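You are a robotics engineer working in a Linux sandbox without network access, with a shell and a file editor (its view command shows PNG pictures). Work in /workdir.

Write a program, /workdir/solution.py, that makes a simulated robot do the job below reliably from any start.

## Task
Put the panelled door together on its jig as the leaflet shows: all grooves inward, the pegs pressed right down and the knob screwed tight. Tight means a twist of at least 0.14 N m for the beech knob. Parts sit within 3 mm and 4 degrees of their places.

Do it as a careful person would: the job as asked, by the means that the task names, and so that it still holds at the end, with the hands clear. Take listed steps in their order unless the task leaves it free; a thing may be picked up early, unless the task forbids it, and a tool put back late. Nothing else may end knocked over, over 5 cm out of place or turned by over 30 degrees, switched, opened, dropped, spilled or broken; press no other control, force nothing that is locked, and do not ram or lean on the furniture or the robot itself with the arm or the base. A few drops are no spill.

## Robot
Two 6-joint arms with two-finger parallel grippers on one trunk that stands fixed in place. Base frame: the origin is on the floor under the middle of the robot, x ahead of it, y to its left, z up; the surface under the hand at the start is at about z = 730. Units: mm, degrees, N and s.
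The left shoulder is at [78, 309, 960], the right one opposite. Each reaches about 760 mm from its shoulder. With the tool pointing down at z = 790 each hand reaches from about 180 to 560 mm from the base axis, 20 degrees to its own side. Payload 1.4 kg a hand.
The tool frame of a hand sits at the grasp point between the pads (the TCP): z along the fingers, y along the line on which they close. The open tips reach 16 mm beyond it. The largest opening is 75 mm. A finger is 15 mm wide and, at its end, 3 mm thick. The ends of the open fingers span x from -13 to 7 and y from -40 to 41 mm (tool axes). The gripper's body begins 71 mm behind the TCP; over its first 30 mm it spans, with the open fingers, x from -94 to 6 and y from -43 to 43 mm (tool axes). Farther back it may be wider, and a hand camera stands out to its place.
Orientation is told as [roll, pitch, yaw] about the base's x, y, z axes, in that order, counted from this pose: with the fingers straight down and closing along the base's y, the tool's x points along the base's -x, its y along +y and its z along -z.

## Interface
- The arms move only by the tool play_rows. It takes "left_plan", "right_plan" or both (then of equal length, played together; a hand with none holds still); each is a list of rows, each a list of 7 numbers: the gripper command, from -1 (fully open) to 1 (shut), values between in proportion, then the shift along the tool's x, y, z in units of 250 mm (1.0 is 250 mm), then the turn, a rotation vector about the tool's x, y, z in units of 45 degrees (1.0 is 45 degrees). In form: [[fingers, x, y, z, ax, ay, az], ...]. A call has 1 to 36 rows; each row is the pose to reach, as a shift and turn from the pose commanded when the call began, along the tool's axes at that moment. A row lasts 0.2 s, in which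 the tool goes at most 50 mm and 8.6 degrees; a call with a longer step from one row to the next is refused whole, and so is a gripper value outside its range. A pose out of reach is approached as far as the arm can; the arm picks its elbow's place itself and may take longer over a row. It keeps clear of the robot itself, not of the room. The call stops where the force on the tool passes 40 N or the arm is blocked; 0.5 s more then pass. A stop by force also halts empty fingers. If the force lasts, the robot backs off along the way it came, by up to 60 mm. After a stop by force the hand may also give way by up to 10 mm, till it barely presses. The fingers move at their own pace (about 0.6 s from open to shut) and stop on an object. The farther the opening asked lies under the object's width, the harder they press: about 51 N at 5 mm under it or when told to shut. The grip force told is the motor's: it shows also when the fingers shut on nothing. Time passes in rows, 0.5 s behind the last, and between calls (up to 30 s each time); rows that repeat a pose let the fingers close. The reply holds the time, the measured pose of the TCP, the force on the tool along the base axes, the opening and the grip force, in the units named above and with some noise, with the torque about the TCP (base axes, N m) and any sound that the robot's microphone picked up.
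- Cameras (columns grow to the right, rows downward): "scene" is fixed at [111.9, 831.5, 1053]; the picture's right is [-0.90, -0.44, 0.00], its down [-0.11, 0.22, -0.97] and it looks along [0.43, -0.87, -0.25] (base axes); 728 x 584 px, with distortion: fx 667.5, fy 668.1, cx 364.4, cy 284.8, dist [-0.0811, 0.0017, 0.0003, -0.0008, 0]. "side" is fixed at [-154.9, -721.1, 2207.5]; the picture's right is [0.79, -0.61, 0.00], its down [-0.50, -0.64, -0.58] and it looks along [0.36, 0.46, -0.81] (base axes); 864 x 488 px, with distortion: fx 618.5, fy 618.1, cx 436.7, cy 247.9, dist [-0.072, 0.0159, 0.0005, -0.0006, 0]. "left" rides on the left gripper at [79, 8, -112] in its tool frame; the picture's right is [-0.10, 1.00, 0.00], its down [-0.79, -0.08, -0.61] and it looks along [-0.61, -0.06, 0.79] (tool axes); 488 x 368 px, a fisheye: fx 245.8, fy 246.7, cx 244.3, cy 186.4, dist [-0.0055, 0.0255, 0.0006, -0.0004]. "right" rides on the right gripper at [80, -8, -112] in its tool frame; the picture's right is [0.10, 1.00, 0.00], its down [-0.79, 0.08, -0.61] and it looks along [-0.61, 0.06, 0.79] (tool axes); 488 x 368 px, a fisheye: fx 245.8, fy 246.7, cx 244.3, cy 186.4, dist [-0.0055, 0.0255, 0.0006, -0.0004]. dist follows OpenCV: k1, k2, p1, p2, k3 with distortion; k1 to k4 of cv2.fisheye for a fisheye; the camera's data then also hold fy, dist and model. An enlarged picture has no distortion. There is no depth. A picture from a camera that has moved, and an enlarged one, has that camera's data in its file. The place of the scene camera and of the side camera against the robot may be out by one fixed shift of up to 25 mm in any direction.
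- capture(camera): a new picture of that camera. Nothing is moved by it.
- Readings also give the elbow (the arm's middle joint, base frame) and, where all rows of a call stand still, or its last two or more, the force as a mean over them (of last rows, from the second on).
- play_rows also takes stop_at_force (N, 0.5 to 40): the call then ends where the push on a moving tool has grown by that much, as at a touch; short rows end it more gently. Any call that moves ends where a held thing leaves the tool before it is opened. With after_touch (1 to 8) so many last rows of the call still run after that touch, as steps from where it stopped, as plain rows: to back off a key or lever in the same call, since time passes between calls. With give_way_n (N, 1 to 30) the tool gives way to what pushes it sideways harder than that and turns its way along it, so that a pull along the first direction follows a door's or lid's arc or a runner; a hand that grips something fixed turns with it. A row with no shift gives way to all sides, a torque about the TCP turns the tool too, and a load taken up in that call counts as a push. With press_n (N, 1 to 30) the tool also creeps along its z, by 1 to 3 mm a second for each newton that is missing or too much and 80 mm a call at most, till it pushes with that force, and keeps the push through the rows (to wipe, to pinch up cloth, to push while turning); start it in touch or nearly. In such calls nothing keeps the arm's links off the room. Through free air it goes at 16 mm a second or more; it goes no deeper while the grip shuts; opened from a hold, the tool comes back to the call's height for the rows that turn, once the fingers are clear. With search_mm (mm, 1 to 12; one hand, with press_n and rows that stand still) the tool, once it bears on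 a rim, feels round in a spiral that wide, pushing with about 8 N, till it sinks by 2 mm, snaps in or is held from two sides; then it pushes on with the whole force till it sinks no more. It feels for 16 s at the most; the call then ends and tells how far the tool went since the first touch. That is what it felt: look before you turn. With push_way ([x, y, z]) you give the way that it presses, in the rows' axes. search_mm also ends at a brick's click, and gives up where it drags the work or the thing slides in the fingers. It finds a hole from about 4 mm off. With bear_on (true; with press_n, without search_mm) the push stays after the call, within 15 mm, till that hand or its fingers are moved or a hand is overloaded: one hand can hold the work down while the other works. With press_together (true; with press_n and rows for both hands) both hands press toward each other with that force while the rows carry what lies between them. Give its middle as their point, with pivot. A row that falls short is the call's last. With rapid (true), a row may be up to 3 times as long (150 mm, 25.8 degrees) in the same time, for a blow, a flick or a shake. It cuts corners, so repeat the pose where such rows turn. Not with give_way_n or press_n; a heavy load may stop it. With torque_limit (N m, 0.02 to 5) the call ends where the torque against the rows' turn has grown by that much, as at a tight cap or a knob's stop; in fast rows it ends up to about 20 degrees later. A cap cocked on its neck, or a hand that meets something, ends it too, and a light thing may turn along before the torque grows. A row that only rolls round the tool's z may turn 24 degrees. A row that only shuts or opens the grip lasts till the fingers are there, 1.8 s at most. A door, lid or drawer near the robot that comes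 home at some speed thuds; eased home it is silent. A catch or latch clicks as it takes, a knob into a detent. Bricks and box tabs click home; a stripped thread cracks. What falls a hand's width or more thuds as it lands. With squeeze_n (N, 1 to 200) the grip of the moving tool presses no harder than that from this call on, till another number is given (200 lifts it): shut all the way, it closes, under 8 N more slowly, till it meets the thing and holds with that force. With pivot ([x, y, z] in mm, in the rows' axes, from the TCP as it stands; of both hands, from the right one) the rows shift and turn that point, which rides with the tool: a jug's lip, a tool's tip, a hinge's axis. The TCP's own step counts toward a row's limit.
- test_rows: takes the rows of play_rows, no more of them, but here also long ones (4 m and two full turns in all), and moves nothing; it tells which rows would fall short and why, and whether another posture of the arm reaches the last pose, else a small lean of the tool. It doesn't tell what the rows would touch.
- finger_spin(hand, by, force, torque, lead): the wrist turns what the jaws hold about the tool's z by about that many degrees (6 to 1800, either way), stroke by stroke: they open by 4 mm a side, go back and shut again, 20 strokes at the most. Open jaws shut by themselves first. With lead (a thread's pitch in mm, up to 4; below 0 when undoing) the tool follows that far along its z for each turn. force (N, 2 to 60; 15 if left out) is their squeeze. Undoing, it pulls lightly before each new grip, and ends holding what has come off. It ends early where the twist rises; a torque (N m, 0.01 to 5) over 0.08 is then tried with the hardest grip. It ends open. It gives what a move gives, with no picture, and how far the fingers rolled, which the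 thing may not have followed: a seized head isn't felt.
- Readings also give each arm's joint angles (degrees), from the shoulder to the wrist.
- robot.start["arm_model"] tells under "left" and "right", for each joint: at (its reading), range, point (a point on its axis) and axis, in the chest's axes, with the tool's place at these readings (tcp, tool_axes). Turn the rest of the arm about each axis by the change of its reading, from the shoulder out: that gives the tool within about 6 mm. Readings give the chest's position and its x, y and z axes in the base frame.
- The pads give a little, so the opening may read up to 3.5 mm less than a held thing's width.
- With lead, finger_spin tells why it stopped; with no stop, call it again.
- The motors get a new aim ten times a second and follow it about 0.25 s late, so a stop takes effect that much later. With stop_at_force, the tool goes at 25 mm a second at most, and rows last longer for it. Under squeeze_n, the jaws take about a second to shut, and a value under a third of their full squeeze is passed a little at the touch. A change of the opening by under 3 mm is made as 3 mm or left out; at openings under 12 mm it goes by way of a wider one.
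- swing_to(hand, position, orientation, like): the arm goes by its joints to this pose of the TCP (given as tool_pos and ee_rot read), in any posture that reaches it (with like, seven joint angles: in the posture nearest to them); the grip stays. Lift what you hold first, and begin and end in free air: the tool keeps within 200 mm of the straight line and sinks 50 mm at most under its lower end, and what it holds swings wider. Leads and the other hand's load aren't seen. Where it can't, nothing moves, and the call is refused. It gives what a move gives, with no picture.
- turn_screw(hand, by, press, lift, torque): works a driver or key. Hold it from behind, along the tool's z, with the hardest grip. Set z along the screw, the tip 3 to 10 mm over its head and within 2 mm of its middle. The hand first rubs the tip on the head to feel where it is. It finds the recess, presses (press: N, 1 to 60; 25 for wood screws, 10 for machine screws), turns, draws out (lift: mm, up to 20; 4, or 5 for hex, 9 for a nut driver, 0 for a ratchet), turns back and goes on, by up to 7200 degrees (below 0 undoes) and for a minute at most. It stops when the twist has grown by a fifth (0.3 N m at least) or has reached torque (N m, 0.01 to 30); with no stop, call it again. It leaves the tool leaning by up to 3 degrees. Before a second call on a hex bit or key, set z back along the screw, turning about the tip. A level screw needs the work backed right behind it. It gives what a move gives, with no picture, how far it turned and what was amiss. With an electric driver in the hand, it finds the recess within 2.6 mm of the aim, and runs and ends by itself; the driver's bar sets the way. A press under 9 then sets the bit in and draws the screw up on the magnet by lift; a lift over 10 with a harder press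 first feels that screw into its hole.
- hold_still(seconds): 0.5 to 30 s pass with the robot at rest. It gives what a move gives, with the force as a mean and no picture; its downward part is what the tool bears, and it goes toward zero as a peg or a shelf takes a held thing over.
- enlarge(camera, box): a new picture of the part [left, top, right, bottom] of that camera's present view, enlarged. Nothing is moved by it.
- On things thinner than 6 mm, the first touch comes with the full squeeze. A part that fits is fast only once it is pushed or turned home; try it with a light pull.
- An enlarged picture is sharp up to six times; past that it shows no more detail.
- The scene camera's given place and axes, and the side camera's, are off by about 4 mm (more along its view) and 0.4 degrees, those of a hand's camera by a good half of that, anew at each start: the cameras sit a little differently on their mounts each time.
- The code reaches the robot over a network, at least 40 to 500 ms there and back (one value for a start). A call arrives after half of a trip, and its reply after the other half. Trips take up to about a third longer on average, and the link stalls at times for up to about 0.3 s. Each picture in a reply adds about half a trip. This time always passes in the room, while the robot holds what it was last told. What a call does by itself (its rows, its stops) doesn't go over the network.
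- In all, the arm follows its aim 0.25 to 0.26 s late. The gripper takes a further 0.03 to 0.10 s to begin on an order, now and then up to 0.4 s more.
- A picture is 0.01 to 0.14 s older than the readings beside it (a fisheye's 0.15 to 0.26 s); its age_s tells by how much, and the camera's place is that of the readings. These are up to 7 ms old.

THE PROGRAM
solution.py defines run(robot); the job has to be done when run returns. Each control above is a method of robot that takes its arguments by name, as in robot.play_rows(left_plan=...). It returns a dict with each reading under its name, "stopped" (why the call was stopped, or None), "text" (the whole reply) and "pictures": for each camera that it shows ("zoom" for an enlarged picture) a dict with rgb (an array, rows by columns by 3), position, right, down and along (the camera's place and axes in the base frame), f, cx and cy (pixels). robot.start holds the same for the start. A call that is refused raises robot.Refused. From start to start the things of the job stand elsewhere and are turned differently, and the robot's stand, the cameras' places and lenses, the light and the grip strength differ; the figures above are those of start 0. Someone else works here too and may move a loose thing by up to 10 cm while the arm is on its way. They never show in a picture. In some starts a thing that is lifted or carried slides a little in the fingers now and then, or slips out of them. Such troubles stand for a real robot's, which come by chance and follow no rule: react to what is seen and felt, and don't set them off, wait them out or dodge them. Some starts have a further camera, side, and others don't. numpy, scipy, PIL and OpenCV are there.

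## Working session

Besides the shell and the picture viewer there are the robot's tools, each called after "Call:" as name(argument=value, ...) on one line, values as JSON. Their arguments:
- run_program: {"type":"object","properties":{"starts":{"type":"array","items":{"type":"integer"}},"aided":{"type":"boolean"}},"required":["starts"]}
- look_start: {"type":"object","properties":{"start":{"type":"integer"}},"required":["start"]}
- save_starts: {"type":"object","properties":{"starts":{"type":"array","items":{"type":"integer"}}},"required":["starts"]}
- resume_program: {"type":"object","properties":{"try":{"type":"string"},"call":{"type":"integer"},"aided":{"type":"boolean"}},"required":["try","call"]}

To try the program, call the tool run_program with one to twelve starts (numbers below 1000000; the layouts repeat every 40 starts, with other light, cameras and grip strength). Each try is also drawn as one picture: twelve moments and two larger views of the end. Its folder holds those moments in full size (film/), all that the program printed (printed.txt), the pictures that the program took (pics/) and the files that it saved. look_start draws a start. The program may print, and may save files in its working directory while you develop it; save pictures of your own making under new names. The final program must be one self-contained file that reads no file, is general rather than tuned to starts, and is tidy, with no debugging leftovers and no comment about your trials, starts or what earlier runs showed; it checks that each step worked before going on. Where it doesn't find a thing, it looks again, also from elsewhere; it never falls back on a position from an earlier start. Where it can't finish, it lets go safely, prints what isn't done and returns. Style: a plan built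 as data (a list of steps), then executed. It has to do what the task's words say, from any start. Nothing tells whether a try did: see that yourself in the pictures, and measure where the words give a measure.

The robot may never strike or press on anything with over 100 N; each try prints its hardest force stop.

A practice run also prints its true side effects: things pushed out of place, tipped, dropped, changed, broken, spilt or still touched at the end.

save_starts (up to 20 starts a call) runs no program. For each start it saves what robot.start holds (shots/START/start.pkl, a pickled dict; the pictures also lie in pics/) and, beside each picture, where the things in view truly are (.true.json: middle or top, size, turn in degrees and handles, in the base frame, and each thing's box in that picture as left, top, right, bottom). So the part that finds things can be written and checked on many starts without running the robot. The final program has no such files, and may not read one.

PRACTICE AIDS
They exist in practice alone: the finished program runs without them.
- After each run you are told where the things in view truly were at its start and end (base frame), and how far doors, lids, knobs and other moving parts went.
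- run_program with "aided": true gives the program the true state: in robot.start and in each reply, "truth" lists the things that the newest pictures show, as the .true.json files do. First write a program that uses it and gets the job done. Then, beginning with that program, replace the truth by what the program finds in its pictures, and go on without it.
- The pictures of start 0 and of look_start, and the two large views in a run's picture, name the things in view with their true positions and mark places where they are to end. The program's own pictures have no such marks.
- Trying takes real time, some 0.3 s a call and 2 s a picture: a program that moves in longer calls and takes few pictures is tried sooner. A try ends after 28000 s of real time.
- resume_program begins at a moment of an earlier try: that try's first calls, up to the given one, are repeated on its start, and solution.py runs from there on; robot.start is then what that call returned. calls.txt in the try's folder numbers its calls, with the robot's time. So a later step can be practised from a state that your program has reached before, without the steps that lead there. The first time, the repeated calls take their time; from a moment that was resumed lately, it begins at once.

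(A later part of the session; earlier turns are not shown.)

```bash
cd /workdir; ls; ls dev dev/src dev/bak; wc -l dev/src/*.py; cat solution.py; cat dev/harness.py
```

```text
dev
pics
runs
shots
solution.py
start0
dev:
__pycache__
ba.pkl
ba.py
bak
build.sh
cal0.py
core.py
dbg.py
ed.py
harness.py
kin.py
kin0.py
sheet.py
src
vis0.py

dev/bak:
a
b

dev/src:
1_geometry.py
2_shapes.py
3_vision.py
4_filter.py
5_arm.py
6_grasp.py
7_job.py
8_plan.py
  130 dev/src/1_geometry.py
  109 dev/src/2_shapes.py
  285 dev/src/3_vision.py
  339 dev/src/4_filter.py
  264 dev/src/5_arm.py
  114 dev/src/6_grasp.py
  240 dev/src/7_job.py
   17 dev/src/8_plan.py
 1498 total
import sys;sys.path.insert(0,'/workdir/dev')
from harness import *
import harness
def run(robot):
    r=tap(robot,542);job=load('/workdir/runs/020_start8/snap_542.pkl',r);W=job.world
    try:
        ks=[t for t in W.things if t.kind=='knob stile'][0]
        def hole(z): return flat(*apply(ks.T,ks.shape.holes[0][:3])[:2],0,z)
        st=[hole(23),hole(2)]
        for a in job.arms: a.idle=False
        t=job.choose('peg',hole(0),st);g,(s0,s1)=job.take(t,st);a=g.arm;a.set_gap(0,squeeze_n=200)
        job.bring(g,s0,0);job.check_load(g,s0[:3,3]);say('hole',fmt(hole(0)),a.name,g.tilt)
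        hold=inv(t.T)
        def at(z): return flat(*hole(0)[:2,3],yaw_of(s0),z)@hold
        def show(tag,pic=True):
            tr=''
            if pic:
                v=a.shoot([hole(22)[:3,3]]);dbg.save(v[1].rgb,f'z_{TAP().n}.jpg')
                tr=[x.get('middle') for x in (TAP().truth or []) if 'peg' in x['name'] and x['middle'][1]>-120]
            say(tag,fmt(t.pose()),a.reply[a.name+'_ft_force'],a.gap,tr)
        TAP=lambda:harness.TAP
        a.settle(at(23),tries=2);show('over')
        a.play(a.trembling([a.aim(at(23-k)) for k in range(9)]));show('in')
        z=t.pose()[2,3]
        a.play(a.trembling([a.aim(moved(at(z-2),*(min(k/3,4)*np.array([math.cos(k*math.pi/4),math.sin(k*math.pi/4)]))),(0,0,-1.5)) for k in range(24)]+[a.aim(at(z-2),(0,0,-1.5))]*3));show('wag')
        for F in (5,10,15,20,25):
            z=t.pose()[2,3];a.play(a.trembling([a.aim(at(z),(0,0,-F))]*6));show(F)
        a.play(a.trembling([a.aim(at(t.pose()[2,3]+k),(0,0,-F)) for k,F in enumerate((15,8,4,2,2,2))]));show('relaxed')
    finally: finish()
"""Development wrapper: logs calls, saves overlays and snapshots for resume_program."""
import os,sys,time,pickle,copy
os.environ.setdefault('OMP_NUM_THREADS','1')
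import numpy as np
import core,dbg
from core import *
np.set_printoptions(precision=2,suppress=True,linewidth=200)
class Tap:
    def __init__(s,robot): s.r=robot;s.start=robot.start;s.Refused=robot.Refused;s.n=0;s.t=0;s.log=[];s.truth=robot.start.get('truth')
    def __getattr__(s,k):
        f=getattr(s.r,k)
        def g(**kw):
            s.n+=1;r=f(**kw);s.t=r.get('time',s.t)
            if r.get('truth'): s.truth=r['truth']
            s.log.append((s.n,k,kw,{a:b for a,b in r.items() if a!='pictures'}))
            if r.get('stopped') or 'sound' in str(r.get('text','')).lower() or 'heard' in str(r.get('text','')).lower(): print('   !!',s.n,k,r.get('stopped'),[l for l in r['text'].split('\n') if 'sound' in l.lower() or 'heard' in l.lower()])
            return r
        return g
TAP=None
def say(*a): print(f'[{TAP.n} {TAP.t:.0f}s]',*a,flush=True)
def ab(k): return ''.join(w[0] for w in k.split())
def fmt(T): return '(%.1f %.1f %.1f|%.1f %.1f %.1f)'%(*T[:3,3],*turn_of(T@flat(0,0,-yaw_of(T)))[:2],yaw_of(T))
def dump(job,name):
    objs=[job]+job.arms;keep=[o.robot for o in objs];rep=[(a.reply,getattr(a,'views',None)) for a in job.arms];ed=job.world.__dict__.pop('edges',None)
    for o in objs: o.robot=None
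    for a in job.arms: a.reply={k:v for k,v in a.reply.items() if k!='pictures'};a.views=None
    sh={t:t.shape for t in job.world.things}
    for t in sh: t.shape=None
    pickle.dump(job,open(name,'wb'))
    for t in sh: t.shape=sh[t]
    for o,k in zip(objs,keep): o.robot=k
    for a,(r,v) in zip(job.arms,rep): a.reply,a.views=r,v
    job.world.edges=ed
def snap(job,tag=''):
    dump(job,f'snap_{TAP.n}.pkl');say('SNAP',tag)
def load(path,robot=None):
    job=pickle.load(open(path,'rb'))
    for o in [job]+job.arms: o.robot=robot
    for t in job.world.things: t.shape=SHAPES[t.kind]
    class R: start=pickle.load(open('/workdir/shots/0/start.pkl','rb'))
    fresh=Job(R)
    for o,f in zip([job,job.world]+job.arms+job.world.things,[fresh,fresh.world]+fresh.arms+[fresh.world.jig]*30):
        for k,v in vars(f).items(): vars(o).setdefault(k,v)
    return job
VERBOSE=0;OVERLAY=True;LINES=[]
def note(*a):
    LINES.append(f'[{TAP.n} {TAP.t:.0f}s] '+' '.join(map(str,a)))
    if VERBOSE: print(LINES[-1],flush=True)
def say(*a):
    LINES.append(f'[{TAP.n} {TAP.t:.0f}s] '+' '.join(map(str,a)));print(LINES[-1],flush=True)
_take=core.World.take_in
def take_in(W,arm,views):
    T0=arm.pose();f=_take(W,arm,views);D=arm.pose()[:3,3]-T0[:3,3]
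    if TAP is None: return f
    bad=' '.join(f'{ab(k.kind)}:{v.count}/{v.share:.2f}/{v.worst:.1f}' for k,v in f.items() if (v.count>15 and (v.share<.8 or v.worst<.6) or k is arm.load or k is FOCUS[0]) and k.kind!='board')
    t=arm.load or FOCUS[0]
    note(' look',arm.name[0],fmt(arm.pose()@TOOL_DOWN),'corr',D.round(1),bad,(('L' if arm.load else 'F')+fmt(t.pose())) if t else '',np.array(arm.reply[arm.name+'_ft_force']),arm.gap)
    if OVERLAY: dbg.save(dbg.overlay(W,arm,views,1.3),f'look_{TAP.n:04d}.jpg')
    return f
core.World.take_in=take_in
FOCUS=[None]
def trace(name,show):
    f=getattr(core.Job,name)
    def g(self,*a,**k):
        note('>',name,show(*a,**k));r=f(self,*a,**k)
        if isinstance(r,bool): note('<',name,r)
        return r
    setattr(core.Job,name,g)
def _g(g,*a,**k): FOCUS[0]=g.thing;return f'{g.thing.kind} {g.arm.name} off{g.offset:.0f} tilt{g.tilt}'
for n in ('pick','put_down','feed','release'): trace(n,_g)
trace('nudge',lambda t,*a,**k:t.kind)
def steps(robot,run=None,n=0,first=0,last=99):
    """Run PLAN[first:last], from the start or from a snapshot."""
    r=tap(robot,n)
    try:
        if run: job=load(f'/workdir/runs/{run}/snap_{n}.pkl',r)
        else: job=Job(r);job.find_jig();job.search()
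        for k,(name,f,args) in list(enumerate(PLAN))[first:last]:
            dump(job,f'snap_{TAP.n}.pkl');n0=TAP.n;f(job,**args);say(k,name,f'(from {n0})',fmt(FOCUS[0].pose()))
        snap(job)
    except Trouble as e: say('TROUBLE',e);snap(job)
    finally: finish()
def tap(robot,n=0):
    global TAP
    TAP=Tap(robot);TAP.n=n;return TAP
T0=time.time()
def finish():
    print('real %.0f s'%(time.time()-T0))
    pickle.dump(TAP.log,open('log.pkl','wb'));open('trace.txt','w').write('\n'.join(LINES)+'\n')
def things(job):
    for t in job.world.things[2:]: print('  ',t.kind,'LOST' if t.lost else fmt(t.pose()))
```

```bash
cd /workdir; cat dev/src/1*.py dev/src/2*.py dev/src/3*.py
```

```text
"""Assemble the panelled door on its jig.

All places are told in the frame of the jig board: origin in the middle of its top, x toward the
fence, z up; units are mm, degrees and N. The hand cameras fit models of the parts to the edges in
their pictures. One Kalman filter keeps the parts' poses and the arms' errors together, so every
look also calibrates the arm that took it. PLAN, at the end, lists the leaflet's steps.
"""
import itertools
import math

import cv2
import numpy as np

# ------------------------------------------------------------------ geometry and kinematics

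RAD = math.pi / 180
TOOL_DOWN = np.diag([-1.0, 1.0, -1.0, 1.0])
JOINT_LIMITS = np.array([[-148, 173], [-88, 118], [2, 175], [-88, 88], [2, 178], [-118, 118]], float)
JOINT_HOME = np.array([0, 0, 90, 90, 90, 0], float)


def pose(place=(0, 0, 0), turn=(0, 0, 0)):
    """The 4 x 4 pose with this place and rotation vector."""
    T = np.eye(4)
    T[:3, :3] = cv2.Rodrigues(np.asarray(turn, float) * RAD)[0]
    T[:3, 3] = place
    return T


def flat(x, y, yaw=0.0, z=0.0):
    return pose((x, y, z), (0, 0, yaw))


def inv(T):
    out = np.eye(4)
    out[:3, :3] = T[:3, :3].T
    out[:3, 3] = -T[:3, :3].T @ T[:3, 3]
    return out


def apply(T, points):
    return np.asarray(points, float) @ T[:3, :3].T + T[:3, 3]


def moved(T, x=0.0, y=0.0, z=0.0):
    out = T.copy()
    out[:3, 3] += (x, y, z)
    return out


def turn_of(T):
    return cv2.Rodrigues(np.ascontiguousarray(T[:3, :3]))[0].ravel() / RAD


def yaw_of(T):
    return math.atan2(T[1, 0] - T[0, 1], T[0, 0] + T[1, 1]) / RAD


def tilt_of(T):
    return math.acos(np.clip(T[2, 2], -1, 1)) / RAD


def wrap(angle, period=360.0):
    return (angle + period / 2) % period - period / 2


def unit(v):
    return v / (np.linalg.norm(v, axis=-1, keepdims=True) + 1e-12)


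def adjoint(T):
    """Maps a small motion of frame T in its own axes (mm, degrees) to a twist about the origin."""
    R = T[:3, :3]
    out = np.zeros((6, 6))
    out[:3, :3] = R
    out[:3, 3:] = np.cross(T[:3, 3], R.T).T * RAD
    out[3:, 3:] = R * RAD
    return out


def from_reading(place, angles):
    roll, pitch, yaw = angles
    return flat(place[0], place[1], yaw, place[2]) @ pose(turn=(0, pitch, 0)) @ pose(turn=(roll, 0, 0)) @ TOOL_DOWN


def to_reading(T):
    R = T @ TOOL_DOWN
    angles = math.atan2(R[2, 1], R[2, 2]), -math.asin(R[2, 0]), math.atan2(R[1, 0], R[0, 0])
    return T[:3, 3].tolist(), [a / RAD for a in angles]


def chain(side, q):
    """Tool pose, joint points and joint axes of an arm (side 1 is the left one) in the base frame."""
    points = np.array([[60, 0, 960], [80, 0, 960], [80, 0, 1224], [325, 0, 1284], [325, 0, 1210], [325, 0, 1210]], float)
    axes = np.array([[0, 0, -side], [0, 1, 0], [0, 1, 0], [0, 1, 0], [side, 0, 0], [0, 0, side]], float)
    T = pose((0, 300 * side, 0))
    for i in range(6):
        step = pose(turn=axes[i] * (q[i] - JOINT_HOME[i]))
        step[:3, 3] = points[i] - step[:3, :3] @ points[i]
        points[i], axes[i] = apply(T, points[i]), T[:3, :3] @ axes[i]
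        T = T @ step
    return T @ moved(TOOL_DOWN, 281, 0, 1043.7), points, axes


def forward(side, q):
    return chain(side, q)[0]


def inverse(side, T):
    """Joint angles for a tool pose in the base frame, or None beyond the arm's length."""
    x, z = T[:3, 0], T[:3, 2]
    wrist = T[:3, 3] - 166.3 * z - 44 * x - (60, 300 * side, 960)
    swing = math.atan2(wrist[1], wrist[0])
    out = np.array([math.cos(swing), math.sin(swing), 0])
    across = np.array([-out[1], out[0], 0])
    lean, pitch = math.asin(max(-1, min(1, z @ across))), math.atan2(-(z @ out), -z[2])
    r, h = math.hypot(wrist[0], wrist[1]) + 74 * math.sin(pitch) - 20, wrist[2] + 74 * math.cos(pitch)
    upper, fore = 264, math.hypot(245, 60)
    cosine = (r * r + h * h - upper ** 2 - fore ** 2) / (2 * upper * fore)
    if abs(cosine) > 1:
        return None
    bend = math.acos(cosine)
    shoulder = math.atan2(r, h) - math.atan2(fore * math.sin(bend), upper + fore * math.cos(bend))
    elbow = bend + math.atan2(60, 245)
    x0 = -out * math.cos(pitch) + (0, 0, math.sin(pitch))
    y0 = (across - z * math.sin(lean)) / math.cos(lean)
    roll = math.atan2(x @ y0, x @ x0)
    return np.array([-side * swing, shoulder, elbow, pitch - shoulder - elbow + math.pi,
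                     math.pi / 2 + side * lean, -side * roll]) / RAD


# ------------------------------------------------------------------ the parts and the gripper

DARK, SIDE, TOP, UNSURE = 0, 1, 2, -9    # how light a face looks


def ring(radius, z, count=16, x=0.0, y=0.0):
    a = np.arange(count) * 2 * math.pi / count
    return np.c_[x + radius * np.cos(a), y + radius * np.sin(a), np.full(count, float(z))]


class Shape:
    """A union of boxes (x0, x1, y0, y1, z0, z1, tone of the sides, tone of the top), long along x.

    Holes are (x, y, z, radius). A turned part also has a profile of (radius, z) and a tone.
    """

    def __init__(self, boxes, holes=(), profile=(), tone=TOP, period=180, step=4.0):
        table = np.array(boxes, float)
        self.boxes, self.tones = table[:, :6].reshape(-1, 3, 2), table[:, 6:].astype(int)
        self.bounds = np.stack([self.boxes[:, :, 0].min(0), self.boxes[:, :, 1].max(0)], 1)
        self.length, self.width, self.height = self.bounds[:, 1] - self.bounds[:, 0]
        self.holes, self.tone, self.period, self.round = holes, tone, 15 if profile else period, bool(profile)
        self.skin = np.concatenate([ring(r, z, 48) for r, z in profile]) if profile else None
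        self.weight = 6e-6 * np.diff(self.boxes).prod(1).sum()
        self.edges, self.edge_ways = self.sample_edges(step)

    def contains(self, points):
        p = points[:, None, :]
        return ((p > self.boxes[:, :, 0]) & (p < self.boxes[:, :, 1])).all(2).any(1)

    def sample_edges(self, step):
        """Points on the outer edges of the union, with the direction of each edge."""
        points, ways = [], []
        for box, axis in itertools.product(self.boxes, range(3)):
            a, b = (axis + 1) % 3, (axis + 2) % 3
            count = max(1, int((box[axis, 1] - box[axis, 0]) / step))
            for i, j in itertools.product((0, 1), repeat=2):
                p = np.zeros((count, 3))
                p[:, axis] = np.linspace(*box[axis], 2 * count + 1)[1::2]
                p[:, a], p[:, b] = box[a, i], box[b, j]
                around = [0.1 * (s * np.eye(3)[a] + t * np.eye(3)[b]) for s in (-1, 1) for t in (-1, 1)]
                p = p[sum(self.contains(p + d).astype(int) for d in around) == 1]
                points.append(p)
                ways.append(np.tile(np.eye(3)[axis], (len(p), 1)))
        return np.concatenate(points), np.concatenate(ways)


def block(x, y, z0, z1, side=SIDE, top=TOP):
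    """A box; a single number for x or y is a half width."""
    x, y = ((-v, v) if np.isscalar(v) else sorted(v) for v in (x, y))
    return (*x, *y, z0, z1, side, top)


def grooved(length, width, core, top=19.7):
    return [block(length, width, 0, 6.4, top=UNSURE), block(length, core, 6.4, 13.5, UNSURE), block(length, width, 13.5, top)]


def stile(groove_side):
    boxes = grooved(160, 19, (12 * groove_side, -19 * groove_side), 20)
    boxes += [block((150.5 * end, 160 * end), 19, 6.4, 13.5) for end in (-1, 1)]
    if groove_side < 0:
        boxes.append(block((STUD - 3, STUD + 3), 3, 20, 32, UNSURE, UNSURE))
    return Shape(boxes, [(x, 3 * groove_side, 20, 5.2) for x in (-PEG_Y, PEG_Y)], period=360)


def muntin(length):
    return Shape(grooved(length, 14.85, 8.3, 19.5) + [block(length + 5, 8.3, 7.8, 12.35)], step=3)


def panel(length):
    return Shape([block(length - 6.2, 21.6, 0, 7.8, UNSURE), block(length, 27.73, 7.8, 12.4),
                  block(length - 12, 16, 12.4, 18, TOP)])


STUD, PEG_Y, SHOULDER, TENON_END = 26.0, 138.0, 62.0, 89.7
PEG_RACK = [(-128, -205 - 38 * i) for i in range(4)]
SHAPES = {
    "board": Shape([block(173, 400, -20, 0, TOP, DARK)], step=10),
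    "jig": Shape([block((89, 100), 174, 0, 11.8), block((55, 89), (160.7, 174), 0, 11.8),
                  block((55, 89), (-160.7, -174), 0, 11.8), block((-142, -114), (-333.3, -191), 0, 14.4)]),
    "pedestal": Shape([block((-70, 163), 432, 790, 853, UNSURE, UNSURE)], step=500),
    "hinge stile": stile(1),
    "knob stile": stile(-1),
    "end rail": Shape(grooved(61.85, 19.95, (-19.95, 13)) + [block(TENON_END, (-9.6, 13.6), 7.8, 12.35)],
                      [(x, 2, 12.35, 5.9) for x in (-78.1, 78.1)], period=360),
    "middle rail": Shape(grooved(61.85, 17.9, 11) + [block(TENON_END, 11.6, 7.8, 12.35)]),
    "long muntin": muntin(63.7),
    "short muntin": muntin(37.7),
    "long panel": panel(68.63),
    "short panel": panel(42.66),
    "peg": Shape([block(5, 5, 0, 34, UNSURE, UNSURE)], profile=[(3.3, 0), (4.9, 3), (4.9, 31), (3.3, 34)], tone=DARK),
    "knob": Shape([block(15, 15, 0, 30, UNSURE, UNSURE)],
                  profile=[(12.5, 13), (14.9, 17), (14.9, 22), (12.5, 26.5), (8, 29), (2, 30)]),
}

# Cross-sections of a finger from its tip back: tool z, the span in tool x, the thickness.
FINGER = np.array([[16, -2, 7, 2.5], [8, -10, 7, 4.5], [0, -18, 7, 6], [-19, -35, 7, 10.5],
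                   [-35, -55, 7, 17], [-45, -90, 8, 25], [-52, -94, 8, 28], [-60, -94, 8, 28]])
TIP = 16.0
# The two outlines of an open finger that meet at its tip, as the hand's camera sees them.
FINGER_OUTLINES = [((-7, 37.3, 10), (-24, 37.9, -7)), ((7, 40, 13), (7, 43.1, -4))]


def finger_corners(gap, sign):
    """The four corners of each cross-section of one finger, in the tool frame."""
    return np.array([[(x, sign * (gap / 2 + y), z) for x in (back, front) for y in (0, thick)]
                     for z, back, front, thick in FINGER])


# ------------------------------------------------------------------ pictures

class View:
    """One picture with its lens, and the part of it that the hand's own gripper leaves free."""

    def __init__(self, picture):
        self.rgb = picture["rgb"]
        self.size = np.array(self.rgb.shape[1::-1])
        self.f = np.array([picture["f"], picture.get("fy", picture["f"])])
        self.centre = np.array([picture["cx"], picture["cy"]])
        self.fisheye = picture.get("model") == "fisheye"
        self.dist = np.array(picture.get("dist", [0, 0, 0, 0]), float)
        u, _, v = np.linalg.svd(np.array([picture["right"], picture["down"], picture["along"]], float).T)
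        self.given = pose(picture["position"])
        self.given[:3, :3] = u @ v
        self.wood = self.rgb.astype(np.float32) @ np.float32([0.9, 0.3, -0.45])
        self.free = np.ones(self.rgb.shape[:2], np.uint8)
        self.camera, self.contrast = self.given, 20.0

    def bend(self, angle):
        a2, k = angle * angle, self.dist
        return 1 + a2 * (k[0] + a2 * (k[1] + a2 * (k[2] + a2 * k[3])))

    def project(self, points):
        if self.fisheye:
            r = np.hypot(points[:, 0], points[:, 1]) + 1e-9
            angle = np.arctan2(r, points[:, 2])
            scale = angle * self.bend(angle) / r
        else:
            scale = 1 / np.maximum(points[:, 2], 1.0)
            scale *= 1 + self.dist[0] * np.minimum((points[:, :2] ** 2).sum(1) * scale ** 2, 1.5)
        return points[:, :2] * scale[:, None] * self.f + self.centre

    def rays(self, pixels):
        u = (pixels - self.centre) / self.f
        if not self.fisheye:
            return unit(np.c_[u, np.ones(len(u))])
        angle = r = np.hypot(*u.T) + 1e-9
        for _ in range(5):
            angle = r / self.bend(angle)
        return np.c_[u * (np.sin(angle) / r)[:, None], np.cos(angle)]

    def shows(self, points, margin=4, masked=True):
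        """Pixels of points in the camera's frame, and which of them are in sight."""
        px = self.project(points)
        ok = (points[:, 2] > 0.42 * np.linalg.norm(points, axis=1)) & ((px > margin) & (px < self.size - 1 - margin)).all(1)
        if masked:
            ok[ok] = self.free[px[ok, 1].round().astype(int), px[ok, 0].round().astype(int)] > 0
        return px, ok

    def hide_gripper(self, mount, gap):
        slabs = [np.r_[a, b] for sign in (-1, 1) for c in [finger_corners(gap, sign)] for a, b in zip(c, c[1:])]
        slabs += [np.array(list(itertools.product((-94, 8), (y, y + 23), (-59, -100)))) for y in (-46, -23, 0, 23)]
        for corners in slabs:
            hull = cv2.convexHull(self.project(apply(inv(mount), corners)).clip(-5000, 5000).round().astype(np.int32))
            cv2.fillConvexPoly(self.free, hull, 0)
        self.free = cv2.erode(self.free, np.ones((3, 3), np.uint8), iterations=int(2 + self.f[0] / 130))

    def sample(self, image, pixels):
        p = pixels.astype(np.float32)
        return cv2.remap(image, p[..., 0], p[..., 1], cv2.INTER_CUBIC, borderMode=cv2.BORDER_REPLICATE)

    def edge_profiles(self, pixels, normals, reach):
        """Steps along each normal, and by how many percent the picture gets lighter across each step."""
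        steps = np.arange(-reach - 1.25, reach + 1.3, 0.5)
        along = np.c_[normals[:, 1], -normals[:, 0]]
        line = pixels[:, None] + steps[:, None] * normals[:, None]
        level = sum(self.sample(self.wood, line + k * along[:, None]) for k in (-1.3, 0, 1.3)) / 3
        return (steps[3:] + steps[:-3]) / 2, (level[:, 3:] - level[:, :-3]) * 100 / (level.mean(1, keepdims=True).clip(0) + 15)


def plan_map(views, grid, screens, board=None):
    """The pictures laid on a level grid of points: 1 where it is light, -1 where dark, 0 where unseen.

    Where the board's points are given, light means lighter than the board nearby, which holds in a shadow too.
    """
    total, weight = np.zeros(grid.shape[:2], np.float32), np.full(grid.shape[:2], 1e-9, np.float32)
    for view in views:
        local = apply(inv(view.camera), grid.reshape(-1, 3))
        px, ok = view.shows(local)
        steep = (view.camera[2, 3] - grid[0, 0, 2]) / np.linalg.norm(local, axis=1)
        ok &= steep > (0 if board is None else 0.7)
        ok[ok] = cast(screens, view.camera[:3, 3], unit(local[ok]) @ view.camera[:3, :3].T)[2] < 0
        if ok.sum() > 500:
            seen = ok.reshape(total.shape)
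            level = np.maximum(view.sample(view.wood, px.clip(-1e4, 1e4).reshape(*total.shape, 2)), 0) + 5
            if board is None:
                dark, light = np.percentile(level[seen], (8, 95))
                signed = 4 * (level - dark) / max(light - dark, 0.6 * dark) - 2
            else:
                ground = np.where(seen, cv2.blur(level, (3, 3)), np.float32(999)) * board
                signed = (np.log(level / (cv2.morphologyEx(ground, cv2.MORPH_OPEN, np.ones((35, 35))) + 1)) - 0.5) / 0.25 * board
            w = seen * steep.reshape(total.shape) ** 10
            total += w * signed.clip(-1, 1)
            weight += w
    return total / weight


def level_grid(xs, ys, z, step):
    x, y = np.meshgrid(np.arange(*xs, step), np.arange(*ys, step), indexing="ij")
    return np.dstack([x, y, np.full(x.shape, float(z))])


def footprint(shape, T, grid, grow=0.0):
    """Which grid points lie under the shape at pose T."""
    p = apply(inv(T), grid.reshape(-1, 3))[:, None, :2]
    inside = (p > shape.boxes[:, :2, 0] - grow) & (p < shape.boxes[:, :2, 1] + grow)
    return inside.all(2).any(1).reshape(grid.shape[:2])


def best_match(image, grid, radius, yaws, zones):
    """The score and pose at which a pattern fits the plan map best.

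    zones(patch, T) gives, for the pattern at pose T, pairs of a sign (1 for light) and the patch's points in that zone.
    """
    step = grid[1, 0, 0] - grid[0, 0, 0]
    half = step * math.ceil(radius / step)
    patch = level_grid((-half, half + 1), (-half, half + 1), 0, step)
    found = []
    for yaw in yaws:
        pattern = zones(patch, flat(0, 0, yaw))
        kernel = sum(sign * zone / zone.sum() for sign, zone in pattern) / len(pattern)
        score = cv2.filter2D(image, -1, kernel.astype(np.float32), borderType=cv2.BORDER_CONSTANT)
        i, j = np.unravel_index(score.argmax(), score.shape)
        found.append((score[i, j], flat(*grid[i, j, :2], yaw)))
    return max(found, key=lambda match: match[0])


def board_zones(patch, T):
    """Light table beside the board, dark between its ends, the light stile and fence, the dark work area."""
    x, y, _ = apply(inv(T), patch).transpose(2, 0, 1)
    y = np.abs(y)
    return [(1, (np.abs(x) < 150) & (y > 405) & (y < 445)), (-1, (np.abs(x) < 170) & (y > 330) & (y < 398)),
            (1, (x > 178) & (x < 210) & (y < 400)), (1, (x > 50) & (x < 100) & (y < 170)),
            (-1, (x > -170) & (x < 45) & (y < 170)), (-1, (x > 0) & (x < 45) & (y < 170)),
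            (-1, (x > 40) & (x < 170) & (y > 176) & (y < 205))]


def part_zones(shape):
    """A light footprint within a dark rim."""
    return lambda patch, T: [(1, footprint(shape, T, patch)),
                             (-1, footprint(shape, T, patch, 10) & ~footprint(shape, T, patch, 2))]


def box_hits(boxes, origin, ways):
    """For each ray and box the distance to it (inf for a miss) and the axis of the face that is hit."""
    t = (boxes - origin[:, None]) / np.where(np.abs(ways) < 1e-9, 1e-9, ways)[:, None, :, None]
    near, far = np.minimum(t[..., 0], t[..., 1]), np.maximum(t[..., 0], t[..., 1]).min(2)
    enter = near.max(2)
    return np.where((enter < far) & (enter > 0), enter, np.inf), near.argmax(2)


def cast(things, origin, ways, skip=None):
    """Distance, tone and index of what each ray meets first; beyond the board lies the light table."""
    depth, tone, which = np.full(len(ways), np.inf), np.full(len(ways), TOP), np.full(len(ways), -1)
    for k, thing in enumerate(things):
        if k == skip:
            continue
        back = inv(thing.pose())
        start, local = apply(back, origin), ways @ back[:3, :3].T
        i = np.nonzero(box_hits(thing.shape.bounds[None], start, local)[0][:, 0] < depth)[0]
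        reach, axis = box_hits(thing.shape.boxes, start, local[i])
        box, row = reach.argmin(1), np.arange(len(i))
        nearer = reach[row, box] < depth[i]
        i, box, row = i[nearer], box[nearer], row[nearer]
        depth[i], which[i] = reach[row, box], k
        tone[i] = thing.shape.tones[box, (axis[row, box] == 2).astype(int)]
    return depth, tone, which


class Edges:
    """Edge points of one body in one view, with picture normals that point from dark to light.

    Sharp points lie right against the dark; the others have a side face of unknown brightness beside them.
    """

    def __init__(self, view, body, points, normals, sharp):
        self.view, self.body, self.points, self.normals, self.sharp = view, body, points, normals, sharp
        self.found = self.strength = None

    def linearise(self):
        """Pixels, their change along the normals for a twist of the body, and pixels per mm."""
        world = apply(self.body.pose(), self.points)
        local = apply(inv(self.view.camera), world)
        px = self.view.project(local)
        slope = np.stack([((self.view.project(local + 0.01 * axis) - px) * self.normals).sum(1) / 0.01
                          for axis in self.view.camera[:3, :3]], 1)
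        return px, np.c_[slope, np.cross(world, slope)], np.linalg.norm(slope, axis=1)

    def search(self, reach):
        px = self.view.project(apply(inv(self.view.camera) @ self.body.pose(), self.points))
        steps, rise = self.view.edge_profiles(px, self.normals, reach)
        k = (rise * np.exp(-0.4 * (steps / reach) ** 2))[:, 1:-1].argmax(1) + 1
        before, peak, after = (rise[np.arange(len(k)), k + d] for d in (-1, 0, 1))
        offset = 0.25 * (before - after) / np.minimum(before - 2 * peak + after, -1e-6)
        self.found = (px * self.normals).sum(1) + steps[k] + offset.clip(-0.5, 0.5)
        self.strength = np.where(np.abs(offset) < 0.5, peak, 0)


def picture_normals(view, local, ways):
    along = unit(view.project(local + 0.1 * ways) - view.project(local))
    return np.c_[-along[:, 1], along[:, 0]]


def seen_at(view, things, pixels, skip=None):
    return cast(things, view.camera[:3, 3], view.rays(pixels) @ view.camera[:3, :3].T, skip)[:2]


def box_edges(view, things, wanted):
    """The edges of the wanted things where the camera should see a light top against something darker."""
    pieces = []
    for k, thing in enumerate(things):
        if thing in wanted and not thing.shape.round:
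            T = inv(view.camera) @ thing.pose()
            local = apply(T, thing.shape.edges)
            px, ok = view.shows(local)
            normals = picture_normals(view, local[ok], thing.shape.edge_ways[ok] @ T[:3, :3].T)
            pieces.append((np.full(ok.sum(), k), thing.shape.edges[ok], np.linalg.norm(local[ok], axis=1), normals, px[ok]))
    if not pieces:
        return []
    owner, points, distance, normals, px = map(np.concatenate, zip(*pieces))
    (depth0, tone0), (depth1, tone1) = (seen_at(view, things, px + offset * normals) for offset in (-0.04, 0.04))
    on_edge = np.minimum(np.abs(depth0 - distance), np.abs(depth1 - distance)) < 1.2
    dark, light = np.minimum(tone0, tone1), np.maximum(tone0, tone1)
    normals *= np.sign(tone1 - tone0)[:, None]
    i = np.nonzero(on_edge & (dark >= 0) & (dark < TOP) & (light == TOP))[0]
    below, above = (seen_at(view, things, px[i] + offset * normals[i])[1] for offset in (-2.5, 2.5))
    sharp = np.zeros(len(owner), bool)
    sharp[i] = (below == DARK) & (dark[i] == DARK)
    i = i[(above == TOP) & (below != TOP)]
    return [Edges(view, things[k], points[j], normals[j], sharp[j]) for k in np.unique(owner[i]) for j in [i[owner[i] == k]]]


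def marked_edges(view, things, body, points, ways, outward, tone, skip=None, masked=True):
    """Outline points of something of this tone that show against the opposite tone."""
    T = inv(view.camera) @ body.pose()
    local = apply(T, points)
    px, ok = view.shows(local, masked=masked)
    normals = picture_normals(view, local, ways @ T[:3, :3].T)
    normals *= np.sign(((view.project(local + 0.1 * outward @ T[:3, :3].T) - px) * normals).sum(1))[:, None]
    for offset in (0.3, 3.0):
        depth, behind = seen_at(view, things, px + offset * normals, skip)
        ok &= (behind == TOP - tone) & (depth > np.linalg.norm(local, axis=1) - 1.5 * offset - 1)
    return [Edges(view, body, points[ok], normals[ok] * (1 if tone == DARK else -1), ok[ok])] if ok.any() else []


def round_outline(shape, eye):
    """Points, directions and outward normals of the outline of a turned part seen from eye."""
    axis = unit(np.array([0, 0, shape.height / 2]) - eye)
    a = unit(np.cross(axis, (0.6, 0.8, 0.01)))
    rays = shape.skin - eye
    plane = np.c_[rays @ a, rays @ np.cross(axis, a)] / (rays @ axis)[:, None]
    loop = shape.skin[cv2.convexHull((plane * 1000).astype(np.float32), returnPoints=False).ravel()]
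    ways = np.roll(loop, -1, 0) - loop
    run = np.r_[0, np.cumsum(np.linalg.norm(ways, axis=1))]
    at = np.arange(0, run[-1], 2.0)
    k = np.searchsorted(run, at, "right") - 1
    points = loop[k] + unit(ways[k]) * (at - run[k])[:, None]
    outward = unit(np.cross(ways[k], points - eye))
    return points, unit(ways[k]), outward * np.sign((outward * (points - loop.mean(0))).sum(1))[:, None]


def expected_edges(view, things, wanted):
    edges = box_edges(view, things, wanted)
    for k, thing in enumerate(things):
        if thing in wanted and thing.shape.round:
            outline = round_outline(thing.shape, apply(inv(thing.pose()), view.camera[:3, 3]))
            edges += marked_edges(view, things, thing, *outline, thing.shape.tone, skip=k)
        elif thing in wanted and thing.shape.holes:
            points = np.concatenate([ring(r, z, 16, x, y) for x, y, z, r in thing.shape.holes])
            outward = np.tile(ring(1, 0), (len(thing.shape.holes), 1))
            edges += marked_edges(view, things, thing, points, np.cross((0, 0, 1), outward), outward, DARK)
    return edges


def finger_edges(view, things, hand):
    points, ways, outward = [], [], []
    for sign, (line, out) in itertools.product((-1, 1), zip(FINGER_OUTLINES, (-1, 1))):
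        ends = np.array(line, float) * (1, sign, 1)
        points.append(np.linspace(*ends, 8))
        ways.append(np.tile(unit(ends[1] - ends[0]), (8, 1)))
        outward.append(np.tile((0, sign * out, 0), (8, 1)))
    return marked_edges(view, things, hand, *map(np.concatenate, (points, ways, outward)), DARK, masked=False)
```

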